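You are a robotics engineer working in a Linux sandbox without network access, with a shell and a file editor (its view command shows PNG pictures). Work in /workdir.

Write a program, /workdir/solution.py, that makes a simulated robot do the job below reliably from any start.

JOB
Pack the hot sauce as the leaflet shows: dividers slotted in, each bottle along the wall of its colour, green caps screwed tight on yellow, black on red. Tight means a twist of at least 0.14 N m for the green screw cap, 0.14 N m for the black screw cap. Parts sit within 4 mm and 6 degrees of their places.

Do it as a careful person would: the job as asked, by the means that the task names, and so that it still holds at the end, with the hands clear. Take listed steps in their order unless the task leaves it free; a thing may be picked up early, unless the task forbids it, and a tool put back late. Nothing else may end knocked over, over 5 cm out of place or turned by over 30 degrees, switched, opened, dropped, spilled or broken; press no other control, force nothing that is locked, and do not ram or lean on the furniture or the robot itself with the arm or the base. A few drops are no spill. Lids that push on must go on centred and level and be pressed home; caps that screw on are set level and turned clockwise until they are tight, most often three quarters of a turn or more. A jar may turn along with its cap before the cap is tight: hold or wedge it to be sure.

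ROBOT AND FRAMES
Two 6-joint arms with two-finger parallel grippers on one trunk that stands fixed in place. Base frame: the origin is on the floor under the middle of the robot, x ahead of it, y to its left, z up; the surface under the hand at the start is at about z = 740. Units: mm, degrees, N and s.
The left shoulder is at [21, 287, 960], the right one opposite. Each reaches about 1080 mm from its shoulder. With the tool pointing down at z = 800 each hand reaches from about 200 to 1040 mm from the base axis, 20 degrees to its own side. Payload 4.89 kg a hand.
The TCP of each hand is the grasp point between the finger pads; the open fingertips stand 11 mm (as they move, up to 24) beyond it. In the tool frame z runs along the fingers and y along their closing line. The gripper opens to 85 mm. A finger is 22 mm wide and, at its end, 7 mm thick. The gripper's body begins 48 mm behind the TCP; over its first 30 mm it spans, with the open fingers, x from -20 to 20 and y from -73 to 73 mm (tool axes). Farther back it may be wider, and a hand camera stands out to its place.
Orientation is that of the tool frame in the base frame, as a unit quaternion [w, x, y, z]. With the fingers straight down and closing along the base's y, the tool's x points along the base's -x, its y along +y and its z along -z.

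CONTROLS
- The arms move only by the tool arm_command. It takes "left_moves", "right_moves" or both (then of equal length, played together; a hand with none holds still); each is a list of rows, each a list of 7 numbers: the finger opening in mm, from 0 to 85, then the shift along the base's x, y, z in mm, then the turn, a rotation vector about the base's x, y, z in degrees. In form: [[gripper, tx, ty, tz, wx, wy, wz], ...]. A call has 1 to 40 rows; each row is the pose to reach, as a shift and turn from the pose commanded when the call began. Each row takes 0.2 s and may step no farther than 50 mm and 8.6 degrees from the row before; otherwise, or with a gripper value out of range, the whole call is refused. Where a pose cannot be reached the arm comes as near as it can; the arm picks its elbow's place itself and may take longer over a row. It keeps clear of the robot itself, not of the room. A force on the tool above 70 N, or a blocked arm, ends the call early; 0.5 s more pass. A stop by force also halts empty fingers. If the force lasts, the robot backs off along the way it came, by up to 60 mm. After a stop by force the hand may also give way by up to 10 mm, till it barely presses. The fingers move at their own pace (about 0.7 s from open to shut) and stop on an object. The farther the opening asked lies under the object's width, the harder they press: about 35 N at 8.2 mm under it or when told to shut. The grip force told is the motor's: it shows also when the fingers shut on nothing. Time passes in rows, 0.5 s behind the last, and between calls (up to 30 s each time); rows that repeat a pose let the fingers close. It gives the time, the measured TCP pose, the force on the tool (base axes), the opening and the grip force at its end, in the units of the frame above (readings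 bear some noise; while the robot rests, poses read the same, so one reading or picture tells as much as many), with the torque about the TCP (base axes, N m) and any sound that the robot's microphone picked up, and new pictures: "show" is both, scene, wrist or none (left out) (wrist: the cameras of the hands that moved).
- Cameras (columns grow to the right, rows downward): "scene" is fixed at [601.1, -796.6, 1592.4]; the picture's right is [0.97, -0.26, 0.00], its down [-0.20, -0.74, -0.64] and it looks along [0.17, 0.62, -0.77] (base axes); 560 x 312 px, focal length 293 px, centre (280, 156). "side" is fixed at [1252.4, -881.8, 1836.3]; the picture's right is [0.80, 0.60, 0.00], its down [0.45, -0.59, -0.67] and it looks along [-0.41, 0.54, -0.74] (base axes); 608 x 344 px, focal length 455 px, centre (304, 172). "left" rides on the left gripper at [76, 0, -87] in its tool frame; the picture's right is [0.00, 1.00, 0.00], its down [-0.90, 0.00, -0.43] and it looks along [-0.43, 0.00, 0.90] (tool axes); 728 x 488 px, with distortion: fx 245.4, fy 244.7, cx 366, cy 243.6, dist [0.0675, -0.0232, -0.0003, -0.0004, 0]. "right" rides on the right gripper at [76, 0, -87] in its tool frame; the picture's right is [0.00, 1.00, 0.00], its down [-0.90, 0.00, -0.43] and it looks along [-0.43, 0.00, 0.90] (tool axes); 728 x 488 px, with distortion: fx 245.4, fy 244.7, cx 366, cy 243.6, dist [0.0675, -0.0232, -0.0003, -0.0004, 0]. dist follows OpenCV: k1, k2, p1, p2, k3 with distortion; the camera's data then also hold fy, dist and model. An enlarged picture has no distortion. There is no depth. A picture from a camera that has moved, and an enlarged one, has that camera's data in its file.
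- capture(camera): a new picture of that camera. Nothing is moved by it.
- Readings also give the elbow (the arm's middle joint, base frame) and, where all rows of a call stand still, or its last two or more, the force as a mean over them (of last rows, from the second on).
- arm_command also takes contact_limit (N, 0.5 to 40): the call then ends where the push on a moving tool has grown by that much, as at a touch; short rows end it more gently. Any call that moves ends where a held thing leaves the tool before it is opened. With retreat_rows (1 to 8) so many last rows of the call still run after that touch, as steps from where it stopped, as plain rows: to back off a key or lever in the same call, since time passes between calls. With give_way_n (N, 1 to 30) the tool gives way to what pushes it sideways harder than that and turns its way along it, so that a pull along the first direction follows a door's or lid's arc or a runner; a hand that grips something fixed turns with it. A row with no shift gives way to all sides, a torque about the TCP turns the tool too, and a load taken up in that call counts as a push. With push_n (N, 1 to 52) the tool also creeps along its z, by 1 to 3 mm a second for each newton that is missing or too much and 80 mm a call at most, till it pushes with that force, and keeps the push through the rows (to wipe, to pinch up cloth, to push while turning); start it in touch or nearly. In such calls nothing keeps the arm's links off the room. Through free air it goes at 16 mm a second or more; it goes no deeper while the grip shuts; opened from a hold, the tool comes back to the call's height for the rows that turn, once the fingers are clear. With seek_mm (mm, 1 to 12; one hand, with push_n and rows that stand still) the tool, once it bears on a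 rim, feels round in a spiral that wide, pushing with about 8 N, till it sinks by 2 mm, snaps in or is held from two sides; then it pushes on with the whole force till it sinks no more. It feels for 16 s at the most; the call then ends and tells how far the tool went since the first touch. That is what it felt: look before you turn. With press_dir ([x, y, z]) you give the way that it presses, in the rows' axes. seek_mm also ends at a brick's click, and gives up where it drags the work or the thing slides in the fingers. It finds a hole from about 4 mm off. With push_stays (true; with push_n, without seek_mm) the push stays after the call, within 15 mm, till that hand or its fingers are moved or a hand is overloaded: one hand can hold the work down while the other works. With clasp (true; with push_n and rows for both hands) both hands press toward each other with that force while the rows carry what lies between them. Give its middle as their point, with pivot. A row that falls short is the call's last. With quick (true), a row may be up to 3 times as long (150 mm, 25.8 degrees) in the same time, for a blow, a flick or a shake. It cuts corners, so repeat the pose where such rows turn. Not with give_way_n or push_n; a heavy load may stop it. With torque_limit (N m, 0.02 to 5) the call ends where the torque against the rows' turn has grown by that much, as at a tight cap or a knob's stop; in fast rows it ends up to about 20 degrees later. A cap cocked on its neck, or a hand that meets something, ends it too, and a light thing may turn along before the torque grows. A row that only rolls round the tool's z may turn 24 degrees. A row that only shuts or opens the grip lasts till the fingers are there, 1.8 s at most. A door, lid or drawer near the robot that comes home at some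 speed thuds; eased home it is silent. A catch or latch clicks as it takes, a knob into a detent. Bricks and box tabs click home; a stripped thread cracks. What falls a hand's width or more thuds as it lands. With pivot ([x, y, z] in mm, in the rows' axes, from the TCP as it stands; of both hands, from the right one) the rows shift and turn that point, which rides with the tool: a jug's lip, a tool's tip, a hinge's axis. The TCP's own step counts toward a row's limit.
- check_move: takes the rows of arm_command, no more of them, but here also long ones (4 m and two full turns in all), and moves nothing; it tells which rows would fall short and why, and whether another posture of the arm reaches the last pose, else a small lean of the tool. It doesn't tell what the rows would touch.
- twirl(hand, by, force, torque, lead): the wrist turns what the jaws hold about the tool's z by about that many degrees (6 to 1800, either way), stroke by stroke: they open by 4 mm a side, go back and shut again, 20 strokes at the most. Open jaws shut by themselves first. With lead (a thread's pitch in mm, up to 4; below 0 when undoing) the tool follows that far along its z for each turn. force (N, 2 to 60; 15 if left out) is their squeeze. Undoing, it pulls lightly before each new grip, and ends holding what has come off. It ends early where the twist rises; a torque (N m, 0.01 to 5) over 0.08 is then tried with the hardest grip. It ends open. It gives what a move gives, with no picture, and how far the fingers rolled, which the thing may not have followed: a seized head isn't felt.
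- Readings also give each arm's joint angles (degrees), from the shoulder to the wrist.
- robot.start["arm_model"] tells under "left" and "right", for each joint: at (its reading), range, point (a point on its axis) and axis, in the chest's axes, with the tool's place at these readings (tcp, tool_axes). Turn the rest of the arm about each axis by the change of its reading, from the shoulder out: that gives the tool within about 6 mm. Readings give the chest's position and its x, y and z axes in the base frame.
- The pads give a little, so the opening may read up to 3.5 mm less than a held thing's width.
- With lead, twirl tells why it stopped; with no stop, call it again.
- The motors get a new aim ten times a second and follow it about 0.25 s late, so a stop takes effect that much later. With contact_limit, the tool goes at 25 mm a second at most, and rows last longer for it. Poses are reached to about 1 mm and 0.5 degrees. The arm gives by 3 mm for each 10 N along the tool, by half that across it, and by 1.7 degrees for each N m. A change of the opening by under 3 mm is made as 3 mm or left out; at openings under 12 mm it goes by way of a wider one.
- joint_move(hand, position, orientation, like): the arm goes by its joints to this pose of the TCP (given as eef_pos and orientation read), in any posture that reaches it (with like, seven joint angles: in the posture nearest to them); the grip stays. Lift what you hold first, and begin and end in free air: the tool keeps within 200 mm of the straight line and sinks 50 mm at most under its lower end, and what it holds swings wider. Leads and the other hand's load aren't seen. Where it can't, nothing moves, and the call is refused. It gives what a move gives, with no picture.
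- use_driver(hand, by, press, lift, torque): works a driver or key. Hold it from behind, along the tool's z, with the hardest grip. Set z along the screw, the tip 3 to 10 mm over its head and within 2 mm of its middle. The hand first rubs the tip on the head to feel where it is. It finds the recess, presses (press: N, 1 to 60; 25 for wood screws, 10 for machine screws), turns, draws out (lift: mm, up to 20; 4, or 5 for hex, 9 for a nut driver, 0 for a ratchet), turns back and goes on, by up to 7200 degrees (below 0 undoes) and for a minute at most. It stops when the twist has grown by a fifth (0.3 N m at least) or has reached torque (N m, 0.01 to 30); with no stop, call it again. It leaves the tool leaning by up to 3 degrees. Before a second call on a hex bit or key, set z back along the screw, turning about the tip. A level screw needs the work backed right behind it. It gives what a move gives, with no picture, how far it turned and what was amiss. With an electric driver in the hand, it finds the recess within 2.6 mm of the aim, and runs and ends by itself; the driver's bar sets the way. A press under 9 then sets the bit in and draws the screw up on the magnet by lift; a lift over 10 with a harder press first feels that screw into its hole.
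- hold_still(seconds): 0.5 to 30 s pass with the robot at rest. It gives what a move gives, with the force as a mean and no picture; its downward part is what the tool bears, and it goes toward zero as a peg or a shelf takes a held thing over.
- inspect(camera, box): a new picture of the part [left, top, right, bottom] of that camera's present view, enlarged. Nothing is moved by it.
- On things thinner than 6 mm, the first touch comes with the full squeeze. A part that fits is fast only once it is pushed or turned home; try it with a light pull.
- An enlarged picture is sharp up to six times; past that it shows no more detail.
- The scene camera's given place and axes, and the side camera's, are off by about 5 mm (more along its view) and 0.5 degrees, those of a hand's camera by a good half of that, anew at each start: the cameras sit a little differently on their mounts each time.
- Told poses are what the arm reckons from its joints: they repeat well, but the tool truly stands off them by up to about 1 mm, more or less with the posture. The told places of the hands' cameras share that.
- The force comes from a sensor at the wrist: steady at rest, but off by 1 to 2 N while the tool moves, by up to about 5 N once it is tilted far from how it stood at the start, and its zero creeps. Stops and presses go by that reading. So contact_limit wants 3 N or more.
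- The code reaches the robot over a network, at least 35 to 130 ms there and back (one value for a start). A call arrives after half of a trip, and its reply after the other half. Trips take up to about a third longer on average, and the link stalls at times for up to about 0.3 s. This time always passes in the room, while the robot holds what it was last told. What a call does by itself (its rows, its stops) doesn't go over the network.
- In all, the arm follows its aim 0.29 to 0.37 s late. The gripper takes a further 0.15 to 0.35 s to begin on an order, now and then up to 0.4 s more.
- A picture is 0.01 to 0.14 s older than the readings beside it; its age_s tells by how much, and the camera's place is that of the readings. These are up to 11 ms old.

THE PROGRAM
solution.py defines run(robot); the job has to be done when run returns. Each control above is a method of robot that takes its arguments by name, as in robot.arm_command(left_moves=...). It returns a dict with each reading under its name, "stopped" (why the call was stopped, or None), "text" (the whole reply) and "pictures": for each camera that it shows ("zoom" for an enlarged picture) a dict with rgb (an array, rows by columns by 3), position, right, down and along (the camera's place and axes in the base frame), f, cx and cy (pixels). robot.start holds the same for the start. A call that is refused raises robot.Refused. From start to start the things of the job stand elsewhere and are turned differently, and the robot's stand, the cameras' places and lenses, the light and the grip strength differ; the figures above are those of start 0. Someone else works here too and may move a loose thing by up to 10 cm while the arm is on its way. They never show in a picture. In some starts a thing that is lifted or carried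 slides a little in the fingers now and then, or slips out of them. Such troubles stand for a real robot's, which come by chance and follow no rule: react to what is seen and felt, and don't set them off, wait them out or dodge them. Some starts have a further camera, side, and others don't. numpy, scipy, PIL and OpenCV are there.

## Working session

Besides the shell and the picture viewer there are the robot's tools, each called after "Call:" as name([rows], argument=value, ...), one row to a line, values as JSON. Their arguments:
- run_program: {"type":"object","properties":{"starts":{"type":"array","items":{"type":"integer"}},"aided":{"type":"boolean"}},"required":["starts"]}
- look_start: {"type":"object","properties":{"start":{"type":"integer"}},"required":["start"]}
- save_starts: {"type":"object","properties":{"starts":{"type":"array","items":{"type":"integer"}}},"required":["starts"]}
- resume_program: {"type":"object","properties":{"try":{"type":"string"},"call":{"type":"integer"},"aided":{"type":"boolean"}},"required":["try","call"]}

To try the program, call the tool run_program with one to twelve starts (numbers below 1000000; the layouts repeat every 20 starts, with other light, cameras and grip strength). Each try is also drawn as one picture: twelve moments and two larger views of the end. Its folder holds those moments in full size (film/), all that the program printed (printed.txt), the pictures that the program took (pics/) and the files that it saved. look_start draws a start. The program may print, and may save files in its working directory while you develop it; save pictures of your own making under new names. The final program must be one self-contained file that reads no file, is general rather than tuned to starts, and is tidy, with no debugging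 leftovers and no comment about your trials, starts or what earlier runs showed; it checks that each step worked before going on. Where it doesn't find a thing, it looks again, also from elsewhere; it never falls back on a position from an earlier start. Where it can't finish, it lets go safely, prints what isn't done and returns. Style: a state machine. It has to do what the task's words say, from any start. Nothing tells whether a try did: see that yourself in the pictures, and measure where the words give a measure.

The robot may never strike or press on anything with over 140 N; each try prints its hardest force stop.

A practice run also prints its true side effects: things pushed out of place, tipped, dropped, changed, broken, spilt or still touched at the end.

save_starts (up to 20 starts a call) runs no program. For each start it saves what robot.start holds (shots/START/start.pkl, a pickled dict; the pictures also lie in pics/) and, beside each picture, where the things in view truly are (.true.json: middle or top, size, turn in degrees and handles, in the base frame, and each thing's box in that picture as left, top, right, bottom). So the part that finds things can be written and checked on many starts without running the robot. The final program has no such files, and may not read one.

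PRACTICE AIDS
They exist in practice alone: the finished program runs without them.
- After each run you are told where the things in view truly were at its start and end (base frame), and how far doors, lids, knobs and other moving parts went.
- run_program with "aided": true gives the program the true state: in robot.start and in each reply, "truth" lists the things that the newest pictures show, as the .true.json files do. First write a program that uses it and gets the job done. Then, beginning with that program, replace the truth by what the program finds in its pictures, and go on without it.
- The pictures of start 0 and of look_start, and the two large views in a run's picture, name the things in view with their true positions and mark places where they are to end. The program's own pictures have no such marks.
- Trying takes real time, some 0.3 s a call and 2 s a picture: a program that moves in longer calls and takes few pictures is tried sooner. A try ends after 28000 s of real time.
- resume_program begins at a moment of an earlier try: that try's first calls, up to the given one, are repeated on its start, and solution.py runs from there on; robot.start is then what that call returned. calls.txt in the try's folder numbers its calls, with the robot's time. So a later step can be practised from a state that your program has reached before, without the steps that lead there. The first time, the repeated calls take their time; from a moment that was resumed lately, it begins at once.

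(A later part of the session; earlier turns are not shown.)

```bash
cd /workdir; cat > truth_all.py <<'E'
import json,glob,pickle
def load(s):
    T={}
    out=[]
    for f in glob.glob(f'shots/{s}/pics/*.true.json'):
        for t in json.load(open(f))['things']:
            k=(t['name'],tuple(t['centre']))
            if k not in T: T[k]=t
    return list(T.values())
if __name__=='__main__':
  for s in range(20):
    d=pickle.load(open(f'shots/{s}/start.pkl','rb'))
    print('== start',s,list(d['pictures']),d['left_eef_pos'],d['right_eef_pos'],d['chest position'])
    for t in sorted(load(s),key=lambda t:t['name']):
        print('  ',t['name'],t['centre'],t['size'],t['yaw'],t['tilt'],t['foot_top_z'],{k:v for k,v in t.items() if k not in('name','centre','size','yaw','tilt','foot_top_z','box')} or '')
E
python3 truth_all.py | cut -c1-150
```

```text
== start 0 ['scene', 'right', 'left', 'side'] [543.0, 140.4, 1093.3] [520.4, -208.6, 1080.4] [-0.0, 0.1, 959.9]
   black screw cap [787.0, 125.0, 748.0] [30.0, 30.0, 17.0] -169.0 0 [740.0, 757.0] 
   black screw cap [812.0, -567.0, 748.0] [30.0, 30.0, 17.0] 11.0 0 [740.0, 757.0] 
   black screw cap [616.0, 98.0, 748.0] [30.0, 30.0, 17.0] -119.0 0 [740.0, 757.0] 
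   green screw cap [616.0, 167.0, 748.0] [30.0, 30.0, 17.0] -174.0 0 [740.0, 757.0] 
   green screw cap [523.0, -184.0, 748.0] [30.0, 30.0, 17.0] -161.0 0 [740.0, 757.0] 
   green screw cap [674.0, 270.0, 748.0] [30.0, 30.0, 17.0] 42.0 0 [740.0, 757.0] 
   long divider [857.0, 250.0, 776.0] [158.0, 3.0, 64.0] -90.0 0 [744.0, 808.0] 
   red sauce bottle [875.0, -340.0, 810.0] [45.0, 45.0, 140.0] -100.0 0 [740.0, 880.0] 
   red sauce bottle [887.0, -50.0, 810.0] [45.0, 45.0, 140.0] -71.0 0 [740.0, 880.0] 
   red sauce bottle [858.0, -467.0, 810.0] [45.0, 45.0, 140.0] -93.0 0 [740.0, 880.0] 
   sauce carton [729.0, -67.0, 777.0] [166.0, 115.0, 68.0] -143.0 0 [743.0, 811.0] 
   short divider [815.0, 250.0, 776.0] [107.0, 3.0, 64.0] -90.0 0 [744.0, 808.0] 
   short divider [773.0, 250.0, 776.0] [107.0, 3.0, 64.0] -90.0 0 [744.0, 808.0] 
   yellow sauce bottle [604.0, -472.0, 810.0] [45.0, 45.0, 140.0] -11.0 0 [740.0, 880.0] 
   yellow sauce bottle [681.0, -263.0, 810.0] [45.0, 45.0, 140.0] 41.0 0 [740.0, 880.0] 
   yellow sauce bottle [568.0, -271.0, 810.0] [45.0, 45.0, 140.0] -158.0 0 [740.0, 880.0] 
== start 1 ['scene', 'right', 'left', 'side'] [494.7, 263.6, 1088.0] [579.2, -267.0, 1103.9] [-0.1, -0.1, 960.1]
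   black screw cap [604.0, 271.0, 748.0] [30.0, 30.0, 17.0] -107.0 0 [740.0, 757.0] 
   black screw cap [699.0, -221.0, 748.0] [30.0, 30.0, 17.0] -90.0 0 [740.0, 757.0] 
   black screw cap [548.0, 267.0, 748.0] [30.0, 30.0, 17.0] -96.0 0 [740.0, 757.0] 
   green screw cap [454.0, 51.0, 748.0] [30.0, 30.0, 17.0] -88.0 0 [740.0, 757.0] 
   green screw cap [681.0, -507.0, 748.0] [30.0, 30.0, 17.0] 58.0 0 [740.0, 757.0] 
   green screw cap [513.0, 153.0, 748.0] [30.0, 30.0, 17.0] 160.0 0 [740.0, 757.0] 
   long divider [757.0, 300.0, 776.0] [158.0, 3.0, 64.0] -90.0 0 [744.0, 808.0] 
   red sauce bottle [893.0, -288.0, 810.0] [45.0, 45.0, 140.0] -126.0 0 [740.0, 880.0] 
   red sauce bottle [534.0, -230.0, 810.0] [45.0, 45.0, 140.0] 50.0 0 [740.0, 880.0] 
   red sauce bottle [789.0, -308.0, 810.0] [45.0, 45.0, 140.0] 128.0 0 [740.0, 880.0] 
   sauce carton [680.0, -54.0, 777.0] [166.0, 115.0, 68.0] -98.0 0 [743.0, 811.0] 
   short divider [715.0, 300.0, 776.0] [107.0, 3.0, 64.0] -90.0 0 [744.0, 808.0] 
   short divider [673.0, 300.0, 776.0] [107.0, 3.0, 64.0] -90.0 0 [744.0, 808.0] 
   yellow sauce bottle [761.0, -420.0, 810.0] [45.0, 45.0, 140.0] -45.0 0 [740.0, 880.0] 
   yellow sauce bottle [451.0, -190.0, 810.0] [45.0, 45.0, 140.0] -172.0 0 [740.0, 880.0] 
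   yellow sauce bottle [789.0, -203.0, 810.0] [45.0, 45.0, 140.0] 4.0 0 [740.0, 880.0] 
== start 2 ['scene', 'right', 'left', 'side'] [523.5, 200.3, 1103.7] [676.3, -272.8, 1016.7] [0.1, -0.0, 959.9]
   black screw cap [590.0, 253.0, 748.0] [30.0, 30.0, 17.0] -4.0 0 [740.0, 757.0] 
   black screw cap [526.0, -127.0, 748.0] [30.0, 30.0, 17.0] -135.0 0 [740.0, 757.0] 
   black screw cap [587.0, 180.0, 748.0] [30.0, 30.0, 17.0] 112.0 0 [740.0, 757.0] 
   green screw cap [632.0, 368.0, 748.0] [30.0, 30.0, 17.0] 55.0 0 [740.0, 757.0] 
   green screw cap [660.0, -227.0, 748.0] [30.0, 30.0, 17.0] 109.0 0 [740.0, 757.0] 
   green screw cap [863.0, 138.0, 748.0] [30.0, 30.0, 17.0] -180.0 0 [740.0, 757.0] 
   long divider [807.0, 300.0, 776.0] [158.0, 3.0, 64.0] -90.0 0 [744.0, 808.0] 
   red sauce bottle [829.0, -240.0, 810.0] [45.0, 45.0, 140.0] -111.0 0 [740.0, 880.0] 
   red sauce bottle [836.0, -125.0, 810.0] [45.0, 45.0, 140.0] 41.0 0 [740.0, 880.0] 
   red sauce bottle [573.0, -354.0, 810.0] [45.0, 45.0, 140.0] 159.0 0 [740.0, 880.0] 
   sauce carton [663.0, 5.0, 777.0] [166.0, 115.0, 68.0] -106.0 0 [743.0, 811.0] 
   short divider [765.0, 300.0, 776.0] [107.0, 3.0, 64.0] -90.0 0 [744.0, 808.0] 
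   short divider [723.0, 300.0, 776.0] [107.0, 3.0, 64.0] -90.0 0 [744.0, 808.0] 
   yellow sauce bottle [740.0, -266.0, 810.0] [45.0, 45.0, 140.0] -159.0 0 [740.0, 880.0] 
   yellow sauce bottle [532.0, -225.0, 810.0] [45.0, 45.0, 140.0] -152.0 0 [740.0, 880.0] 
   yellow sauce bottle [803.0, -508.0, 810.0] [45.0, 45.0, 140.0] -30.0 0 [740.0, 880.0] 
== start 3 ['scene', 'right', 'left', 'side'] [563.4, 237.1, 1055.4] [526.8, -191.3, 1013.2] [0.1, -0.1, 960.1]
   black screw cap [844.0, 50.0, 748.0] [30.0, 30.0, 17.0] -109.0 0 [740.0, 757.0] 
   black screw cap [546.0, 35.0, 748.0] [30.0, 30.0, 17.0] -122.0 0 [740.0, 757.0] 
   black screw cap [590.0, 315.0, 748.0] [30.0, 30.0, 17.0] 170.0 0 [740.0, 757.0] 
   green screw cap [641.0, 213.0, 748.0] [30.0, 30.0, 17.0] 118.0 0 [740.0, 757.0] 
   green screw cap [500.0, -344.0, 748.0] [30.0, 30.0, 17.0] 93.0 0 [740.0, 757.0] 
   green screw cap [565.0, 167.0, 748.0] [30.0, 30.0, 17.0] 148.0 0 [740.0, 757.0] 
   long divider [807.0, 250.0, 776.0] [158.0, 3.0, 64.0] -90.0 0 [744.0, 808.0] 
   red sauce bottle [686.0, -492.0, 810.0] [45.0, 45.0, 140.0] 27.0 0 [740.0, 880.0] 
   red sauce bottle [519.0, -97.0, 810.0] [45.0, 45.0, 140.0] 24.0 0 [740.0, 880.0] 
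   red sauce bottle [769.0, -262.0, 810.0] [45.0, 45.0, 140.0] 63.0 0 [740.0, 880.0] 
   sauce carton [722.0, 25.0, 777.0] [166.0, 115.0, 68.0] 87.0 0 [743.0, 811.0] 
   short divider [765.0, 250.0, 776.0] [107.0, 3.0, 64.0] -90.0 0 [744.0, 808.0] 
   short divider [723.0, 250.0, 776.0] [107.0, 3.0, 64.0] -90.0 0 [744.0, 808.0] 
   yellow sauce bottle [608.0, -221.0, 810.0] [45.0, 45.0, 140.0] 57.0 0 [740.0, 880.0] 
   yellow sauce bottle [773.0, -403.0, 810.0] [45.0, 45.0, 140.0] -55.0 0 [740.0, 880.0] 
   yellow sauce bottle [851.0, -73.0, 810.0] [45.0, 45.0, 140.0] 108.0 0 [740.0, 880.0] 
== start 4 ['scene', 'right', 'left', 'side'] [652.0, 393.4, 1064.7] [528.8, -185.9, 1024.8] [-0.1, -0.1, 960.0]
   black screw cap [767.0, 212.0, 748.0] [30.0, 30.0, 17.0] 119.0 0 [740.0, 757.0] 
   black screw cap [519.0, 38.0, 748.0] [30.0, 30.0, 17.0] 13.0 0 [740.0, 757.0] 
   black screw cap [546.0, 405.0, 748.0] [30.0, 30.0, 17.0] -75.0 0 [740.0, 757.0] 
   green screw cap [599.0, 331.0, 748.0] [30.0, 30.0, 17.0] 103.0 0 [740.0, 757.0] 
   green screw cap [520.0, -136.0, 748.0] [30.0, 30.0, 17.0] -145.0 0 [740.0, 757.0] 
   green screw cap [832.0, 161.0, 748.0] [30.0, 30.0, 17.0] -41.0 0 [740.0, 757.0] 
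   long divider [807.0, 350.0, 776.0] [158.0, 3.0, 64.0] -90.0 0 [744.0, 808.0] 
   red sauce bottle [552.0, -238.0, 810.0] [45.0, 45.0, 140.0] -76.0 0 [740.0, 880.0] 
   red sauce bottle [563.0, 145.0, 810.0] [45.0, 45.0, 140.0] -99.0 2 [740.0, 881.0] 
   red sauce bottle [804.0, -223.0, 810.0] [45.0, 45.0, 140.0] -173.0 0 [740.0, 880.0] 
   sauce carton [702.0, 37.0, 777.0] [166.0, 115.0, 68.0] 0.0 0 [743.0, 811.0] 
   short divider [765.0, 350.0, 776.0] [107.0, 3.0, 64.0] -90.0 0 [744.0, 808.0] 
   short divider [723.0, 350.0, 776.0] [107.0, 3.0, 64.0] -90.0 0 [744.0, 808.0] 
   yellow sauce bottle [832.0, -105.0, 810.0] [45.0, 45.0, 140.0] -164.0 0 [740.0, 880.0] 
   yellow sauce bottle [638.0, -151.0, 810.0] [45.0, 45.0, 140.0] 108.0 0 [740.0, 880.0] 
   yellow sauce bottle [719.0, -156.0, 810.0] [45.0, 45.0, 140.0] -66.0 0 [740.0, 880.0] 
== start 5 ['scene', 'right', 'left', 'side'] [619.5, 282.4, 1018.7] [524.7, -197.2, 1085.2] [0.0, 0.0, 959.9]
   black screw cap [594.0, 275.0, 748.0] [30.0, 30.0, 17.0] -124.0 0 [740.0, 757.0] 
   black screw cap [539.0, -272.0, 748.0] [30.0, 30.0, 17.0] -156.0 0 [740.0, 757.0] 
   black screw cap [573.0, 95.0, 748.0] [30.0, 30.0, 17.0] -80.0 0 [740.0, 757.0] 
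   green screw cap [796.0, 73.0, 748.0] [30.0, 30.0, 17.0] 172.0 0 [740.0, 757.0] 
   green screw cap [677.0, -390.0, 748.0] [30.0, 30.0, 17.0] 113.0 0 [740.0, 757.0] 
   green screw cap [471.0, 131.0, 748.0] [30.0, 30.0, 17.0] -40.0 0 [740.0, 757.0] 
   long divider [757.0, 200.0, 776.0] [158.0, 3.0, 64.0] -90.0 0 [744.0, 808.0] 
   red sauce bottle [491.0, -513.0, 810.0] [45.0, 45.0, 140.0] -69.0 0 [740.0, 880.0] 
   red sauce bottle [654.0, -311.0, 810.0] [45.0, 45.0, 140.0] -5.0 0 [740.0, 880.0] 
   red sauce bottle [679.0, -476.0, 810.0] [45.0, 45.0, 140.0] -25.0 0 [740.0, 880.0] 
   sauce carton [637.0, -64.0, 777.0] [166.0, 115.0, 68.0] 157.0 0 [743.0, 811.0] 
   short divider [715.0, 200.0, 776.0] [107.0, 3.0, 64.0] -90.0 0 [744.0, 808.0] 
   short divider [673.0, 200.0, 776.0] [107.0, 3.0, 64.0] -90.0 0 [744.0, 808.0] 
   yellow sauce bottle [753.0, -325.0, 810.0] [45.0, 45.0, 140.0] 146.0 0 [740.0, 880.0] 
   yellow sauce bottle [852.0, -460.0, 810.0] [45.0, 45.0, 140.0] 8.0 0 [740.0, 880.0] 
   yellow sauce bottle [472.0, -28.0, 810.0] [45.0, 45.0, 140.0] -15.0 0 [740.0, 880.0] 
== start 6 ['scene', 'right', 'left', 'side'] [613.5, 407.3, 1006.4] [668.9, -178.1, 1026.8] [-0.0, 0.1, 959.8]
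   black screw cap [417.0, -5.0, 748.0] [30.0, 30.0, 17.0] -127.0 0 [740.0, 757.0] 
   black screw cap [397.0, -60.0, 748.0] [30.0, 30.0, 17.0] -96.0 0 [740.0, 757.0] 
   black screw cap [466.0, 343.0, 748.0] [30.0, 30.0, 17.0] -4.0 0 [740.0, 757.0] 
   green screw cap [403.0, 262.0, 748.0] [30.0, 30.0, 17.0] 74.0 0 [740.0, 757.0] 
   green screw cap [443.0, -340.0, 748.0] [30.0, 30.0, 17.0] -49.0 0 [740.0, 757.0] 
   green screw cap [554.0, 236.0, 748.0] [30.0, 30.0, 17.0] -141.0 0 [740.0, 757.0] 
   long divider [707.0, 250.0, 776.0] [158.0, 3.0, 64.0] -90.0 0 [744.0, 808.0] 
   red sauce bottle [746.0, -432.0, 810.0] [45.0, 45.0, 140.0] -36.0 0 [740.0, 880.0] 
   red sauce bottle [729.0, -241.0, 810.0] [45.0, 45.0, 140.0] 32.0 0 [740.0, 880.0] 
   red sauce bottle [535.0, -249.0, 810.0] [45.0, 45.0, 140.0] 85.0 0 [740.0, 880.0] 
   sauce carton [594.0, 19.0, 777.0] [166.0, 115.0, 68.0] 106.0 0 [743.0, 811.0] 
   short divider [665.0, 250.0, 776.0] [107.0, 3.0, 64.0] -90.0 0 [744.0, 808.0] 
   short divider [623.0, 250.0, 776.0] [107.0, 3.0, 64.0] -90.0 0 [744.0, 808.0] 
   yellow sauce bottle [436.0, -175.0, 810.0] [45.0, 45.0, 140.0] -45.0 0 [740.0, 880.0] 
   yellow sauce bottle [525.0, -406.0, 810.0] [45.0, 45.0, 140.0] 22.0 0 [740.0, 880.0] 
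   yellow sauce bottle [737.0, -7.0, 810.0] [45.0, 45.0, 140.0] -106.0 0 [740.0, 880.0] 
== start 7 ['scene', 'right', 'left', 'side'] [643.6, 240.9, 1104.0] [567.9, -213.5, 1052.1] [-0.2, 0.1, 960.0]
   black screw cap [508.0, 421.0, 748.0] [30.0, 30.0, 17.0] -89.0 0 [740.0, 757.0] 
   black screw cap [535.0, 130.0, 748.0] [30.0, 30.0, 17.0] -96.0 0 [740.0, 757.0] 
   black screw cap [542.0, 46.0, 748.0] [30.0, 30.0, 17.0] -107.0 0 [740.0, 757.0] 
   green screw cap [612.0, 374.0, 748.0] [30.0, 30.0, 17.0] -76.0 0 [740.0, 757.0] 
   green screw cap [551.0, -272.0, 748.0] [30.0, 30.0, 17.0] 3.0 0 [740.0, 757.0] 
   green screw cap [845.0, 227.0, 748.0] [30.0, 30.0, 17.0] -83.0 0 [740.0, 757.0] 
   long divider [807.0, 350.0, 776.0] [158.0, 3.0, 64.0] -90.0 0 [744.0, 808.0] 
   red sauce bottle [720.0, -150.0, 810.0] [45.0, 45.0, 140.0] 129.0 0 [740.0, 880.0] 
   red sauce bottle [541.0, -57.0, 810.0] [45.0, 45.0, 140.0] 90.0 0 [740.0, 880.0] 
   red sauce bottle [625.0, -146.0, 810.0] [45.0, 45.0, 140.0] 161.0 0 [740.0, 880.0] 
   sauce carton [716.0, 70.0, 777.0] [166.0, 115.0, 68.0] -113.0 0 [743.0, 811.0] 
   short divider [765.0, 350.0, 776.0] [107.0, 3.0, 64.0] -90.0 0 [744.0, 808.0] 
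   short divider [723.0, 350.0, 776.0] [107.0, 3.0, 64.0] -90.0 0 [744.0, 808.0] 
   yellow sauce bottle [500.0, -131.0, 810.0] [45.0, 45.0, 140.0] 5.0 0 [740.0, 880.0] 
   yellow sauce bottle [624.0, -362.0, 810.0] [45.0, 45.0, 140.0] 161.0 0 [740.0, 880.0] 
   yellow sauce bottle [804.0, -402.0, 810.0] [45.0, 45.0, 140.0] -84.0 0 [740.0, 880.0] 
== start 8 ['scene', 'right', 'left', 'side'] [553.1, 90.2, 1103.0] [629.3, -460.8, 1109.7] [0.0, 0.1, 960.0]
   black screw cap [510.0, 215.0, 748.0] [30.0, 30.0, 17.0] -125.0 0 [740.0, 757.0] 
   black screw cap [523.0, -91.0, 748.0] [30.0, 30.0, 17.0] -5.0 0 [740.0, 757.0] 
   black screw cap [632.0, 116.0, 748.0] [30.0, 30.0, 17.0] 93.0 0 [740.0, 757.0] 
   green screw cap [656.0, 175.0, 748.0] [30.0, 30.0, 17.0] -107.0 0 [740.0, 757.0] 
   green screw cap [737.0, -347.0, 748.0] [30.0, 30.0, 17.0] -79.0 0 [740.0, 757.0] 
   green screw cap [576.0, 117.0, 748.0] [30.0, 30.0, 17.0] 127.0 0 [740.0, 757.0] 
   long divider [807.0, 250.0, 776.0] [158.0, 3.0, 64.0] -90.0 0 [744.0, 808.0] 
   red sauce bottle [522.0, -292.0, 810.0] [45.0, 45.0, 140.0] 69.0 0 [740.0, 880.0] 
   red sauce bottle [536.0, -8.0, 810.0] [45.0, 45.0, 140.0] 152.0 0 [740.0, 880.0] 
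   red sauce bottle [970.0, -451.0, 810.0] [45.0, 45.0, 140.0] 152.0 0 [740.0, 880.0] 
   sauce carton [687.0, -175.0, 777.0] [166.0, 115.0, 68.0] -40.0 0 [743.0, 811.0] 
   short divider [765.0, 250.0, 776.0] [107.0, 3.0, 64.0] -90.0 0 [744.0, 808.0] 
   short divider [723.0, 250.0, 776.0] [107.0, 3.0, 64.0] -90.0 0 [744.0, 808.0] 
   yellow sauce bottle [515.0, -422.0, 810.0] [45.0, 45.0, 140.0] -16.0 0 [740.0, 880.0] 
   yellow sauce bottle [778.0, -405.0, 810.0] [45.0, 45.0, 140.0] -180.0 0 [740.0, 880.0] 
   yellow sauce bottle [770.0, -511.0, 810.0] [45.0, 45.0, 140.0] 27.0 0 [740.0, 880.0] 
== start 9 ['scene', 'right', 'left', 'side'] [544.6, 133.4, 1024.8] [504.5, -328.6, 1109.7] [-0.1, -0.1, 959.9]
   black screw cap [533.0, 405.0, 748.0] [30.0, 30.0, 17.0] -54.0 0 [740.0, 757.0] 
   black screw cap [433.0, -234.0, 748.0] [30.0, 30.0, 17.0] 131.0 0 [740.0, 757.0] 
   black screw cap [434.0, -46.0, 748.0] [30.0, 30.0, 17.0] -3.0 0 [740.0, 757.0] 
   green screw cap [558.0, 323.0, 748.0] [30.0, 30.0, 17.0] -31.0 0 [740.0, 757.0] 
   green screw cap [659.0, -525.0, 748.0] [30.0, 30.0, 17.0] -168.0 0 [740.0, 757.0] 
   green screw cap [404.0, 45.0, 748.0] [30.0, 30.0, 17.0] 55.0 0 [740.0, 757.0] 
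   long divider [707.0, 300.0, 776.0] [158.0, 3.0, 64.0] -90.0 0 [744.0, 808.0] 
   red sauce bottle [720.0, -2.0, 810.0] [45.0, 45.0, 140.0] 77.0 0 [740.0, 880.0] 
   red sauce bottle [591.0, -204.0, 810.0] [45.0, 45.0, 140.0] 14.0 0 [740.0, 880.0] 
   red sauce bottle [664.0, -392.0, 810.0] [45.0, 45.0, 140.0] 176.0 0 [740.0, 880.0] 
   sauce carton [584.0, -37.0, 777.0] [166.0, 115.0, 68.0] -91.0 0 [743.0, 811.0] 
   short divider [665.0, 300.0, 776.0] [107.0, 3.0, 64.0] -90.0 0 [744.0, 808.0] 
   short divider [623.0, 300.0, 776.0] [107.0, 3.0, 64.0] -90.0 0 [744.0, 808.0] 
   yellow sauce bottle [551.0, -294.0, 810.0] [45.0, 45.0, 140.0] 19.0 0 [740.0, 880.0] 
   yellow sauce bottle [640.0, -310.0, 810.0] [45.0, 45.0, 140.0] 26.0 0 [740.0, 880.0] 
   yellow sauce bottle [746.0, -195.0, 810.0] [45.0, 45.0, 140.0] -67.0 0 [740.0, 880.0] 
== start 10 ['scene', 'right', 'left', 'side'] [610.9, 474.6, 1030.8] [662.6, -178.2, 1025.2] [0.2, 0.0, 960.0]
   black screw cap [438.0, 370.0, 748.0] [30.0, 30.0, 17.0] -59.0 0 [740.0, 757.0] 
   black screw cap [455.0, -128.0, 748.0] [30.0, 30.0, 17.0] -43.0 0 [740.0, 757.0] 
   black screw cap [817.0, 272.0, 748.0] [30.0, 30.0, 17.0] 76.0 0 [740.0, 757.0] 
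   green screw cap [472.0, 269.0, 748.0] [30.0, 30.0, 17.0] 39.0 0 [740.0, 757.0] 
   green screw cap [395.0, -141.0, 748.0] [30.0, 30.0, 17.0] -51.0 0 [740.0, 757.0] 
   green screw cap [530.0, 300.0, 748.0] [30.0, 30.0, 17.0] 109.0 0 [740.0, 757.0] 
   long divider [707.0, 350.0, 776.0] [158.0, 3.0, 64.0] -90.0 0 [744.0, 808.0] 
   red sauce bottle [497.0, -267.0, 810.0] [45.0, 45.0, 140.0] 154.0 0 [740.0, 880.0] 
   red sauce bottle [713.0, -393.0, 810.0] [45.0, 45.0, 140.0] 3.0 0 [740.0, 880.0] 
   red sauce bottle [625.0, -303.0, 810.0] [45.0, 45.0, 140.0] -173.0 0 [740.0, 880.0] 
   sauce carton [642.0, 134.0, 777.0] [166.0, 115.0, 68.0] -130.0 0 [743.0, 811.0] 
   short divider [665.0, 350.0, 776.0] [107.0, 3.0, 64.0] -90.0 0 [744.0, 808.0] 
   short divider [623.0, 350.0, 776.0] [107.0, 3.0, 64.0] -90.0 0 [744.0, 808.0] 
   yellow sauce bottle [441.0, 48.0, 810.0] [45.0, 45.0, 140.0] -143.0 0 [740.0, 880.0] 
   yellow sauce bottle [622.0, -174.0, 810.0] [45.0, 45.0, 140.0] 143.0 0 [740.0, 880.0] 
   yellow sauce bottle [546.0, -111.0, 810.0] [45.0, 45.0, 140.0] 74.0 0 [740.0, 880.0] 
== start 11 ['scene', 'right', 'left', 'side'] [518.8, 213.0, 1079.4] [656.4, -387.5, 1005.6] [0.0, 0.0, 960.0]
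   black screw cap [572.0, 71.0, 748.0] [30.0, 30.0, 17.0] -91.0 0 [740.0, 757.0] 
   black screw cap [907.0, -170.0, 748.0] [30.0, 30.0, 17.0] 174.0 0 [740.0, 757.0] 
   black screw cap [973.0, 150.0, 748.0] [30.0, 30.0, 17.0] 160.0 0 [740.0, 757.0] 
   green screw cap [627.0, 55.0, 748.0] [30.0, 30.0, 17.0] -88.0 0 [740.0, 757.0] 
   green screw cap [571.0, -477.0, 748.0] [30.0, 30.0, 17.0] 112.0 0 [740.0, 757.0] 
   green screw cap [643.0, 282.0, 748.0] [30.0, 30.0, 17.0] -108.0 0 [740.0, 757.0] 
   long divider [857.0, 200.0, 776.0] [158.0, 3.0, 64.0] -90.0 0 [744.0, 808.0] 
   red sauce bottle [982.0, -459.0, 810.0] [45.0, 45.0, 140.0] 179.0 0 [740.0, 880.0] 
   red sauce bottle [685.0, -437.0, 810.0] [45.0, 45.0, 140.0] 167.0 0 [740.0, 880.0] 
   red sauce bottle [548.0, -403.0, 810.0] [45.0, 45.0, 140.0] 127.0 0 [740.0, 880.0] 
   sauce carton [799.0, -50.0, 777.0] [166.0, 115.0, 68.0] 164.0 0 [743.0, 811.0] 
   short divider [815.0, 200.0, 776.0] [107.0, 3.0, 64.0] -90.0 0 [744.0, 808.0] 
   short divider [773.0, 200.0, 776.0] [107.0, 3.0, 64.0] -90.0 0 [744.0, 808.0] 
   yellow sauce bottle [638.0, -339.0, 810.0] [45.0, 45.0, 140.0] 137.0 0 [740.0, 880.0] 
   yellow sauce bottle [586.0, -243.0, 810.0] [45.0, 45.0, 140.0] 34.0 0 [740.0, 880.0] 
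   yellow sauce bottle [886.0, -351.0, 810.0] [45.0, 45.0, 140.0] -113.0 0 [740.0, 880.0] 
== start 12 ['scene', 'right', 'left', 'side'] [585.6, 331.1, 1016.5] [601.1, -152.6, 1109.0] [-0.1, -0.0, 959.9]
   black screw cap [476.0, 256.0, 748.0] [30.0, 30.0, 17.0] -28.0 0 [740.0, 757.0] 
   black screw cap [443.0, 42.0, 748.0] [30.0, 30.0, 17.0] 6.0 0 [740.0, 757.0] 
   black screw cap [797.0, 396.0, 748.0] [30.0, 30.0, 17.0] 34.0 0 [740.0, 757.0] 
   green screw cap [740.0, -14.0, 748.0] [30.0, 30.0, 17.0] -32.0 0 [740.0, 757.0] 
   green screw cap [636.0, -186.0, 748.0] [30.0, 30.0, 17.0] 5.0 0 [740.0, 757.0] 
   green screw cap [444.0, 399.0, 748.0] [30.0, 30.0, 17.0] -66.0 0 [740.0, 757.0] 
   long divider [707.0, 350.0, 776.0] [158.0, 3.0, 64.0] -90.0 0 [744.0, 808.0] 
   red sauce bottle [564.0, -309.0, 810.0] [45.0, 45.0, 140.0] -173.0 0 [740.0, 880.0] 
   red sauce bottle [469.0, -164.0, 810.0] [45.0, 45.0, 140.0] 147.0 0 [740.0, 880.0] 
   red sauce bottle [685.0, -296.0, 810.0] [45.0, 45.0, 140.0] 133.0 0 [740.0, 880.0] 
   sauce carton [620.0, 47.0, 777.0] [166.0, 115.0, 68.0] -92.0 0 [743.0, 811.0] 
   short divider [665.0, 350.0, 776.0] [107.0, 3.0, 64.0] -90.0 0 [744.0, 808.0] 
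   short divider [623.0, 350.0, 776.0] [107.0, 3.0, 64.0] -90.0 0 [744.0, 808.0] 
   yellow sauce bottle [750.0, 138.0, 810.0] [45.0, 45.0, 140.0] -65.0 0 [740.0, 880.0] 
   yellow sauce bottle [431.0, -255.0, 810.0] [45.0, 45.0, 140.0] 111.0 0 [740.0, 880.0] 
   yellow sauce bottle [621.0, -415.0, 810.0] [45.0, 45.0, 140.0] -45.0 0 [740.0, 880.0] 
== start 13 ['scene', 'right', 'left', 'side'] [532.8, 174.0, 1090.4] [571.3, -265.0, 1013.4] [0.1, -0.1, 960.0]
   black screw cap [843.0, -58.0, 748.0] [30.0, 30.0, 17.0] -157.0 0 [740.0, 757.0] 
   black screw cap [751.0, -293.0, 748.0] [30.0, 30.0, 17.0] 90.0 0 [740.0, 757.0] 
   black screw cap [488.0, 185.0, 748.0] [30.0, 30.0, 17.0] -108.0 0 [740.0, 757.0] 
   green screw cap [507.0, 24.0, 748.0] [30.0, 30.0, 17.0] 81.0 0 [740.0, 757.0] 
   green screw cap [515.0, -90.0, 748.0] [30.0, 30.0, 17.0] 118.0 0 [740.0, 757.0] 
   green screw cap [576.0, 330.0, 748.0] [30.0, 30.0, 17.0] -177.0 0 [740.0, 757.0] 
   long divider [807.0, 200.0, 776.0] [158.0, 3.0, 64.0] -90.0 0 [744.0, 808.0] 
   red sauce bottle [890.0, -537.0, 810.0] [45.0, 45.0, 140.0] -98.0 0 [740.0, 880.0] 
   red sauce bottle [676.0, -492.0, 810.0] [45.0, 45.0, 140.0] -82.0 0 [740.0, 880.0] 
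   red sauce bottle [842.0, -237.0, 810.0] [45.0, 45.0, 140.0] 122.0 0 [740.0, 880.0] 
   sauce carton [696.0, -88.0, 777.0] [166.0, 115.0, 68.0] -35.0 0 [743.0, 811.0] 
   short divider [765.0, 200.0, 776.0] [107.0, 3.0, 64.0] -90.0 0 [744.0, 808.0] 
   short divider [723.0, 200.0, 776.0] [107.0, 3.0, 64.0] -90.0 0 [744.0, 808.0] 
   yellow sauce bottle [604.0, -408.0, 810.0] [45.0, 45.0, 140.0] 105.0 0 [740.0, 880.0] 
   yellow sauce bottle [760.0, -457.0, 810.0] [45.0, 45.0, 140.0] -114.0 0 [740.0, 880.0] 
   yellow sauce bottle [676.0, -310.0, 810.0] [45.0, 45.0, 140.0] 106.0 0 [740.0, 880.0] 
== start 14 ['scene', 'right', 'left', 'side'] [588.8, 315.4, 1013.2] [592.4, -191.1, 1095.7] [0.1, 0.1, 959.9]
   black screw cap [476.0, 459.0, 748.0] [30.0, 30.0, 17.0] -147.0 0 [740.0, 757.0] 
   black screw cap [726.0, -127.0, 748.0] [30.0, 30.0, 17.0] 72.0 0 [740.0, 757.0] 
   black screw cap [573.0, 342.0, 748.0] [30.0, 30.0, 17.0] -155.0 0 [740.0, 757.0] 
   green screw cap [451.0, -2.0, 748.0] [30.0, 30.0, 17.0] 142.0 0 [740.0, 757.0] 
   green screw cap [633.0, -476.0, 748.0] [30.0, 30.0, 17.0] -21.0 0 [740.0, 757.0] 
   green screw cap [567.0, 257.0, 748.0] [30.0, 30.0, 17.0] -1.0 0 [740.0, 757.0] 
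   long divider [757.0, 350.0, 776.0] [158.0, 3.0, 64.0] -90.0 0 [744.0, 808.0] 
   red sauce bottle [534.0, -453.0, 810.0] [45.0, 45.0, 140.0] -178.0 0 [740.0, 880.0] 
   red sauce bottle [647.0, -345.0, 810.0] [45.0, 45.0, 140.0] -55.0 0 [740.0, 880.0] 
   red sauce bottle [870.0, -391.0, 810.0] [45.0, 45.0, 140.0] 20.0 0 [740.0, 880.0] 
   sauce carton [697.0, 62.0, 777.0] [166.0, 115.0, 68.0] 110.0 0 [743.0, 811.0] 
   short divider [715.0, 350.0, 776.0] [107.0, 3.0, 64.0] -90.0 0 [744.0, 808.0] 
   short divider [673.0, 350.0, 776.0] [107.0, 3.0, 64.0] -90.0 0 [744.0, 808.0] 
   yellow sauce bottle [774.0, -309.0, 810.0] [45.0, 45.0, 140.0] -12.0 0 [740.0, 880.0] 
   yellow sauce bottle [603.0, -247.0, 810.0] [45.0, 45.0, 140.0] 34.0 0 [740.0, 880.0] 
   yellow sauce bottle [565.0, -162.0, 810.0] [45.0, 45.0, 140.0] -34.0 0 [740.0, 880.0] 
== start 15 ['scene', 'right', 'left', 'side'] [481.6, 287.9, 1108.0] [529.7, -183.4, 1077.2] [-0.1, 0.0, 960.2]
   black screw cap [754.0, 189.0, 748.0] [30.0, 30.0, 17.0] 143.0 0 [740.0, 757.0] 
   black screw cap [528.0, -226.0, 748.0] [30.0, 30.0, 17.0] 103.0 0 [740.0, 757.0] 
   black screw cap [429.0, 73.0, 748.0] [30.0, 30.0, 17.0] -56.0 0 [740.0, 757.0] 
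   green screw cap [600.0, 204.0, 748.0] [30.0, 30.0, 17.0] -72.0 0 [740.0, 757.0] 
   green screw cap [566.0, -393.0, 748.0] [30.0, 30.0, 17.0] -111.0 0 [740.0, 757.0] 
   green screw cap [427.0, 186.0, 748.0] [30.0, 30.0, 17.0] 25.0 0 [740.0, 757.0] 
   long divider [707.0, 350.0, 776.0] [158.0, 3.0, 64.0] -90.0 0 [744.0, 808.0] 
   red sauce bottle [477.0, -139.0, 810.0] [45.0, 45.0, 140.0] 173.0 0 [740.0, 880.0] 
   red sauce bottle [400.0, -65.0, 810.0] [45.0, 45.0, 140.0] -88.0 0 [740.0, 880.0] 
   red sauce bottle [667.0, -305.0, 810.0] [45.0, 45.0, 140.0] 167.0 0 [740.0, 880.0] 
   sauce carton [600.0, 10.0, 777.0] [166.0, 115.0, 68.0] 158.0 0 [743.0, 811.0] 
   short divider [665.0, 350.0, 776.0] [107.0, 3.0, 64.0] -90.0 0 [744.0, 808.0] 
   short divider [623.0, 350.0, 776.0] [107.0, 3.0, 64.0] -90.0 0 [744.0, 808.0] 
   yellow sauce bottle [703.0, -182.0, 810.0] [45.0, 45.0, 140.0] -178.0 0 [740.0, 880.0] 
   yellow sauce bottle [616.0, -180.0, 810.0] [45.0, 45.0, 140.0] 150.0 0 [740.0, 880.0] 
   yellow sauce bottle [749.0, -83.0, 810.0] [45.0, 45.0, 140.0] 34.0 0 [740.0, 880.0] 
== start 16 ['scene', 'right', 'left', 'side'] [537.3, 161.7, 1061.5] [515.4, -219.9, 1100.9] [-0.0, 0.1, 960.0]
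   black screw cap [498.0, 142.0, 748.0] [30.0, 30.0, 17.0] 129.0 0 [740.0, 757.0] 
   black screw cap [544.0, -244.0, 748.0] [30.0, 30.0, 17.0] 81.0 0 [740.0, 757.0] 
   black screw cap [654.0, 126.0, 748.0] [30.0, 30.0, 17.0] 174.0 0 [740.0, 757.0] 
   green screw cap [372.0, 106.0, 748.0] [30.0, 30.0, 17.0] 149.0 0 [740.0, 757.0] 
   green screw cap [423.0, -340.0, 748.0] [30.0, 30.0, 17.0] 87.0 0 [740.0, 757.0] 
   green screw cap [328.0, 6.0, 748.0] [30.0, 30.0, 17.0] 128.0 0 [740.0, 757.0] 
   long divider [657.0, 250.0, 776.0] [158.0, 3.0, 64.0] -90.0 0 [744.0, 808.0] 
   red sauce bottle [379.0, -59.0, 810.0] [45.0, 45.0, 140.0] -99.0 0 [740.0, 880.0] 
   red sauce bottle [456.0, -235.0, 810.0] [45.0, 45.0, 140.0] 70.0 0 [740.0, 880.0] 
   red sauce bottle [609.0, -497.0, 810.0] [45.0, 45.0, 140.0] 150.0 0 [740.0, 880.0] 
   sauce carton [661.0, 12.0, 776.0] [166.0, 115.0, 68.0] -168.0 1 [740.0, 813.0] 
   short divider [615.0, 250.0, 776.0] [107.0, 3.0, 64.0] -90.0 0 [744.0, 808.0] 
   short divider [573.0, 250.0, 776.0] [107.0, 3.0, 64.0] -90.0 0 [744.0, 808.0] 
   yellow sauce bottle [649.0, -366.0, 810.0] [45.0, 45.0, 140.0] -110.0 0 [740.0, 880.0] 
   yellow sauce bottle [382.0, -418.0, 810.0] [45.0, 45.0, 140.0] -112.0 0 [740.0, 880.0] 
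   yellow sauce bottle [690.0, -246.0, 810.0] [45.0, 45.0, 140.0] -96.0 0 [740.0, 880.0] 
== start 17 ['scene', 'right', 'left', 'side'] [610.6, 332.8, 1040.4] [598.4, -186.1, 1055.4] [0.0, 0.1, 960.1]
   black screw cap [525.0, 356.0, 748.0] [30.0, 30.0, 17.0] -16.0 0 [740.0, 757.0] 
   black screw cap [875.0, -488.0, 748.0] [30.0, 30.0, 17.0] -108.0 0 [740.0, 757.0] 
   black screw cap [510.0, 145.0, 748.0] [30.0, 30.0, 17.0] 5.0 0 [740.0, 757.0] 
   green screw cap [577.0, 154.0, 748.0] [30.0, 30.0, 17.0] -1.0 0 [740.0, 757.0] 
   green screw cap [552.0, -205.0, 748.0] [30.0, 30.0, 17.0] -140.0 0 [740.0, 757.0] 
   green screw cap [596.0, 250.0, 748.0] [30.0, 30.0, 17.0] -3.0 0 [740.0, 757.0] 
   long divider [807.0, 250.0, 776.0] [158.0, 3.0, 64.0] -90.0 0 [744.0, 808.0] 
   red sauce bottle [662.0, -309.0, 810.0] [45.0, 45.0, 140.0] 175.0 0 [740.0, 880.0] 
   red sauce bottle [526.0, -302.0, 810.0] [45.0, 45.0, 140.0] -108.0 0 [740.0, 880.0] 
   red sauce bottle [602.0, -445.0, 810.0] [45.0, 45.0, 140.0] 174.0 0 [740.0, 880.0] 
   sauce carton [731.0, -30.0, 777.0] [166.0, 115.0, 68.0] 116.0 0 [743.0, 811.0] 
   short divider [765.0, 250.0, 776.0] [107.0, 3.0, 64.0] -90.0 0 [744.0, 808.0] 
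   short divider [723.0, 250.0, 776.0] [107.0, 3.0, 64.0] -90.0 0 [744.0, 808.0] 
   yellow sauce bottle [720.0, -238.0, 810.0] [45.0, 45.0, 140.0] 60.0 0 [740.0, 880.0] 
   yellow sauce bottle [510.0, -531.0, 810.0] [45.0, 45.0, 140.0] 60.0 0 [740.0, 880.0] 
   yellow sauce bottle [507.0, -29.0, 810.0] [45.0, 45.0, 140.0] -100.0 0 [740.0, 880.0] 
== start 18 ['scene', 'right', 'left', 'side'] [525.5, 194.7, 1022.3] [619.0, -349.3, 1053.4] [-0.0, 0.0, 959.9]
   black screw cap [501.0, 213.0, 748.0] [30.0, 30.0, 17.0] 121.0 0 [740.0, 757.0] 
   black screw cap [408.0, -260.0, 748.0] [30.0, 30.0, 17.0] 92.0 0 [740.0, 757.0] 
   black screw cap [693.0, 164.0, 748.0] [30.0, 30.0, 17.0] 37.0 0 [740.0, 757.0] 
   green screw cap [436.0, 131.0, 748.0] [30.0, 30.0, 17.0] -84.0 0 [740.0, 757.0] 
   green screw cap [744.0, -262.0, 748.0] [30.0, 30.0, 17.0] 89.0 0 [740.0, 757.0] 
   green screw cap [574.0, 202.0, 748.0] [30.0, 30.0, 17.0] -69.0 0 [740.0, 757.0] 
   long divider [707.0, 300.0, 776.0] [158.0, 3.0, 64.0] -90.0 0 [744.0, 808.0] 
   red sauce bottle [537.0, -207.0, 810.0] [45.0, 45.0, 140.0] 66.0 0 [740.0, 880.0] 
   red sauce bottle [421.0, 36.0, 810.0] [45.0, 45.0, 140.0] -124.0 0 [740.0, 880.0] 
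   red sauce bottle [649.0, -446.0, 810.0] [45.0, 45.0, 140.0] -11.0 0 [740.0, 880.0] 
   sauce carton [630.0, -23.0, 777.0] [166.0, 115.0, 68.0] 56.0 0 [743.0, 811.0] 
   short divider [665.0, 300.0, 776.0] [107.0, 3.0, 64.0] -90.0 0 [744.0, 808.0] 
   short divider [623.0, 300.0, 776.0] [107.0, 3.0, 64.0] -90.0 0 [744.0, 808.0] 
   yellow sauce bottle [625.0, -208.0, 810.0] [45.0, 45.0, 140.0] -93.0 0 [740.0, 880.0] 
   yellow sauce bottle [433.0, -88.0, 810.0] [45.0, 45.0, 140.0] -157.0 0 [740.0, 880.0] 
   yellow sauce bottle [565.0, -329.0, 810.0] [45.0, 45.0, 140.0] 8.0 0 [740.0, 880.0] 
== start 19 ['scene', 'right', 'left', 'side'] [500.5, 323.8, 1094.6] [521.6, -203.3, 1069.2] [-0.1, 0.0, 960.1]
   black screw cap [586.0, 266.0, 748.0] [30.0, 30.0, 17.0] -125.0 0 [740.0, 757.0] 
   black screw cap [764.0, -119.0, 748.0] [30.0, 30.0, 17.0] -46.0 0 [740.0, 757.0] 
   black screw cap [509.0, 362.0, 748.0] [30.0, 30.0, 17.0] 2.0 0 [740.0, 757.0] 
   green screw cap [831.0, 339.0, 748.0] [30.0, 30.0, 17.0] 54.0 0 [740.0, 757.0] 
   green screw cap [675.0, -254.0, 748.0] [30.0, 30.0, 17.0] 136.0 0 [740.0, 757.0] 
   green screw cap [530.0, 223.0, 748.0] [30.0, 30.0, 17.0] 72.0 0 [740.0, 757.0] 
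   long divider [757.0, 300.0, 776.0] [158.0, 3.0, 64.0] -90.0 0 [744.0, 808.0] 
   red sauce bottle [800.0, -49.0, 810.0] [45.0, 45.0, 140.0] 6.0 0 [740.0, 880.0] 
   red sauce bottle [530.0, -468.0, 810.0] [45.0, 45.0, 140.0] -43.0 0 [740.0, 880.0] 
   red sauce bottle [616.0, -183.0, 810.0] [45.0, 45.0, 140.0] -6.0 0 [740.0, 880.0] 
   sauce carton [607.0, 10.0, 777.0] [166.0, 115.0, 68.0] 100.0 0 [743.0, 811.0] 
   short divider [715.0, 300.0, 776.0] [107.0, 3.0, 64.0] -90.0 0 [744.0, 808.0] 
   short divider [673.0, 300.0, 776.0] [107.0, 3.0, 64.0] -90.0 0 [744.0, 808.0] 
   yellow sauce bottle [750.0, -263.0, 810.0] [45.0, 45.0, 140.0] 35.0 0 [740.0, 880.0] 
   yellow sauce bottle [472.0, -302.0, 810.0] [45.0, 45.0, 140.0] 90.0 0 [740.0, 880.0] 
   yellow sauce bottle [754.0, -186.0, 810.0] [45.0, 45.0, 140.0] 167.0 0 [740.0, 880.0] 
```

```bash
cd /workdir; mkdir -p v; python3 -c "
from PIL import Image
for c in ['scene','side']:
    ims=[Image.open(f'shots/{s}/pics/000_{c}.png') for s in range(20)]
    print(c,set(i.size for i in ims))
    W=Image.new('RGB',(4*480,5*270))
    for k,i in enumerate(ims): W.paste(i.resize((480,270)),((k%4)*480,(k//4)*270))
    W.save(f'v/all_{c}.png')
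for c in ['left','right']:
    ims=[Image.open(f'shots/{s}/pics/000_{c}.png') for s in range(20)]
    print(c,set(i.size for i in ims))
    W=Image.new('RGB',(4*480,5*320))
    for k,i in enumerate(ims): W.paste(i.resize((480,320)),((k%4)*480,(k//4)*320))
    W.save(f'v/all_{c}.png')
"
for s in 1 2 3 4; do cat shots/$s/pics/000_scene.json; echo; cat shots/$s/pics/000_side.json; echo; cat shots/$s/pics/000_left.json; echo; cat shots/$s/pics/000_right.json; echo; done
```

```text
scene {(560, 312)}
side {(608, 344)}
left {(728, 488)}
right {(728, 488)}
{"position": [165.3, -756.5, 1428.4], "right": [0.8522, -0.5233, 0.0], "down": [-0.3133, -0.5103, -0.8009], "along": [0.4191, 0.6825, -0.5988], "f": 360.3, "cx": 280.0, "cy": 156.0, "age_s": 0.049}
{"position": [730.6, 720.5, 1428.2], "right": [-0.9735, 0.2288, 0.0], "down": [0.1495, 0.6361, -0.757], "along": [-0.1732, -0.7369, -0.6534], "f": 351.8, "cx": 304.0, "cy": 172.0, "age_s": 0.049}
{"position": [418.6, 263.5, 1173.9], "right": [-0.0017, 1.0, 0.0008], "down": [0.9024, 0.0013, 0.431], "along": [0.431, 0.0014, -0.9024], "f": 245.4, "cx": 366.0, "cy": 243.6, "fy": 244.7, "dist": [0.0675, -0.0232, -0.0003, -0.0004, 0], "model": "radial", "age_s": 0.034}
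{"position": [502.6, -267.9, 1190.8], "right": [-0.0044, 1.0, 0.0004], "down": [0.9021, 0.0038, 0.4315], "along": [0.4315, 0.0022, -0.9021], "f": 245.4, "cx": 366.0, "cy": 243.6, "fy": 244.7, "dist": [0.0675, -0.0232, -0.0003, -0.0004, 0], "model": "radial", "age_s": 0.017}
{"position": [425.2, 723.7, 1431.8], "right": [-0.9442, -0.3293, 0.0], "down": [-0.2166, 0.6212, -0.7532], "along": [0.248, -0.7112, -0.6578], "f": 366.2, "cx": 280.0, "cy": 156.0, "age_s": 0.059}
{"position": [1237.7, 69.9, 1644.4], "right": [-0.2548, 0.967, 0.0], "down": [0.7493, 0.1975, -0.6322], "along": [-0.6113, -0.1611, -0.7748], "f": 401.1, "cx": 304.0, "cy": 172.0, "age_s": 0.08}
{"position": [447.0, 200.6, 1189.6], "right": [0.0, 1.0, -0.0017], "down": [0.9023, 0.0007, 0.431], "along": [0.431, -0.0016, -0.9023], "f": 245.4, "cx": 366.0, "cy": 243.6, "fy": 244.7, "dist": [0.0675, -0.0232, -0.0003, -0.0004, 0], "model": "radial", "age_s": 0.02}
{"position": [600.7, -272.2, 1103.8], "right": [-0.0003, 1.0, -0.0013], "down": [0.9026, 0.0009, 0.4305], "along": [0.4305, -0.0011, -0.9026], "f": 245.4, "cx": 366.0, "cy": 243.6, "fy": 244.7, "dist": [0.0675, -0.0232, -0.0003, -0.0004, 0], "model": "radial", "age_s": 0.052}
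{"position": [1056.4, 406.6, 1584.5], "right": [-0.6711, 0.7414, 0.0], "down": [0.5982, 0.5415, -0.5907], "along": [-0.4379, -0.3964, -0.8069], "f": 354.5, "cx": 280.0, "cy": 156.0, "age_s": 0.097}
{"position": [552.0, 861.9, 1767.0], "right": [-0.9956, -0.0934, 0.0], "down": [-0.0679, 0.7239, -0.6865], "along": [0.0641, -0.6835, -0.7271], "f": 472.6, "cx": 304.0, "cy": 172.0, "age_s": 0.103}
{"position": [486.8, 236.8, 1141.5], "right": [-0.0003, 1.0, 0.0006], "down": [0.9023, 0.0, 0.4312], "along": [0.4312, 0.0007, -0.9023], "f": 245.4, "cx": 366.0, "cy": 243.6, "fy": 244.7, "dist": [0.0675, -0.0232, -0.0003, -0.0004, 0], "model": "radial", "age_s": 0.114}
{"position": [450.7, -190.7, 1100.0], "right": [0.0002, 1.0, 0.0008], "down": [0.902, -0.0006, 0.4317], "along": [0.4317, 0.0007, -0.902], "f": 245.4, "cx": 366.0, "cy": 243.6, "fy": 244.7, "dist": [0.0675, -0.0232, -0.0003, -0.0004, 0], "model": "radial", "age_s": 0.111}
{"position": [589.0, -445.8, 1601.9], "right": [0.9696, -0.2448, 0.0], "down": [-0.2023, -0.8012, -0.5632], "along": [0.1379, 0.5461, -0.8263], "f": 313.6, "cx": 280.0, "cy": 156.0, "age_s": 0.077}
{"position": [1112.8, 356.2, 1633.0], "right": [-0.5383, 0.8427, 0.0], "down": [0.7001, 0.4472, -0.5566], "along": [-0.4691, -0.2996, -0.8308], "f": 397.9, "cx": 304.0, "cy": 172.0, "age_s": 0.082}
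{"position": [576.1, 393.2, 1150.5], "right": [0.0001, 1.0, 0.0016], "down": [0.902, -0.0008, 0.4317], "along": [0.4317, 0.0014, -0.902], "f": 245.4, "cx": 366.0, "cy": 243.6, "fy": 244.7, "dist": [0.0675, -0.0232, -0.0003, -0.0004, 0], "model": "radial", "age_s": 0.084}
{"position": [451.8, -186.1, 1111.5], "right": [0.0009, 1.0, 0.0022], "down": [0.9016, -0.0017, 0.4326], "along": [0.4326, 0.0016, -0.9016], "f": 245.4, "cx": 366.0, "cy": 243.6, "fy": 244.7, "dist": [0.0675, -0.0232, -0.0003, -0.0004, 0], "model": "radial", "age_s": 0.093}
```

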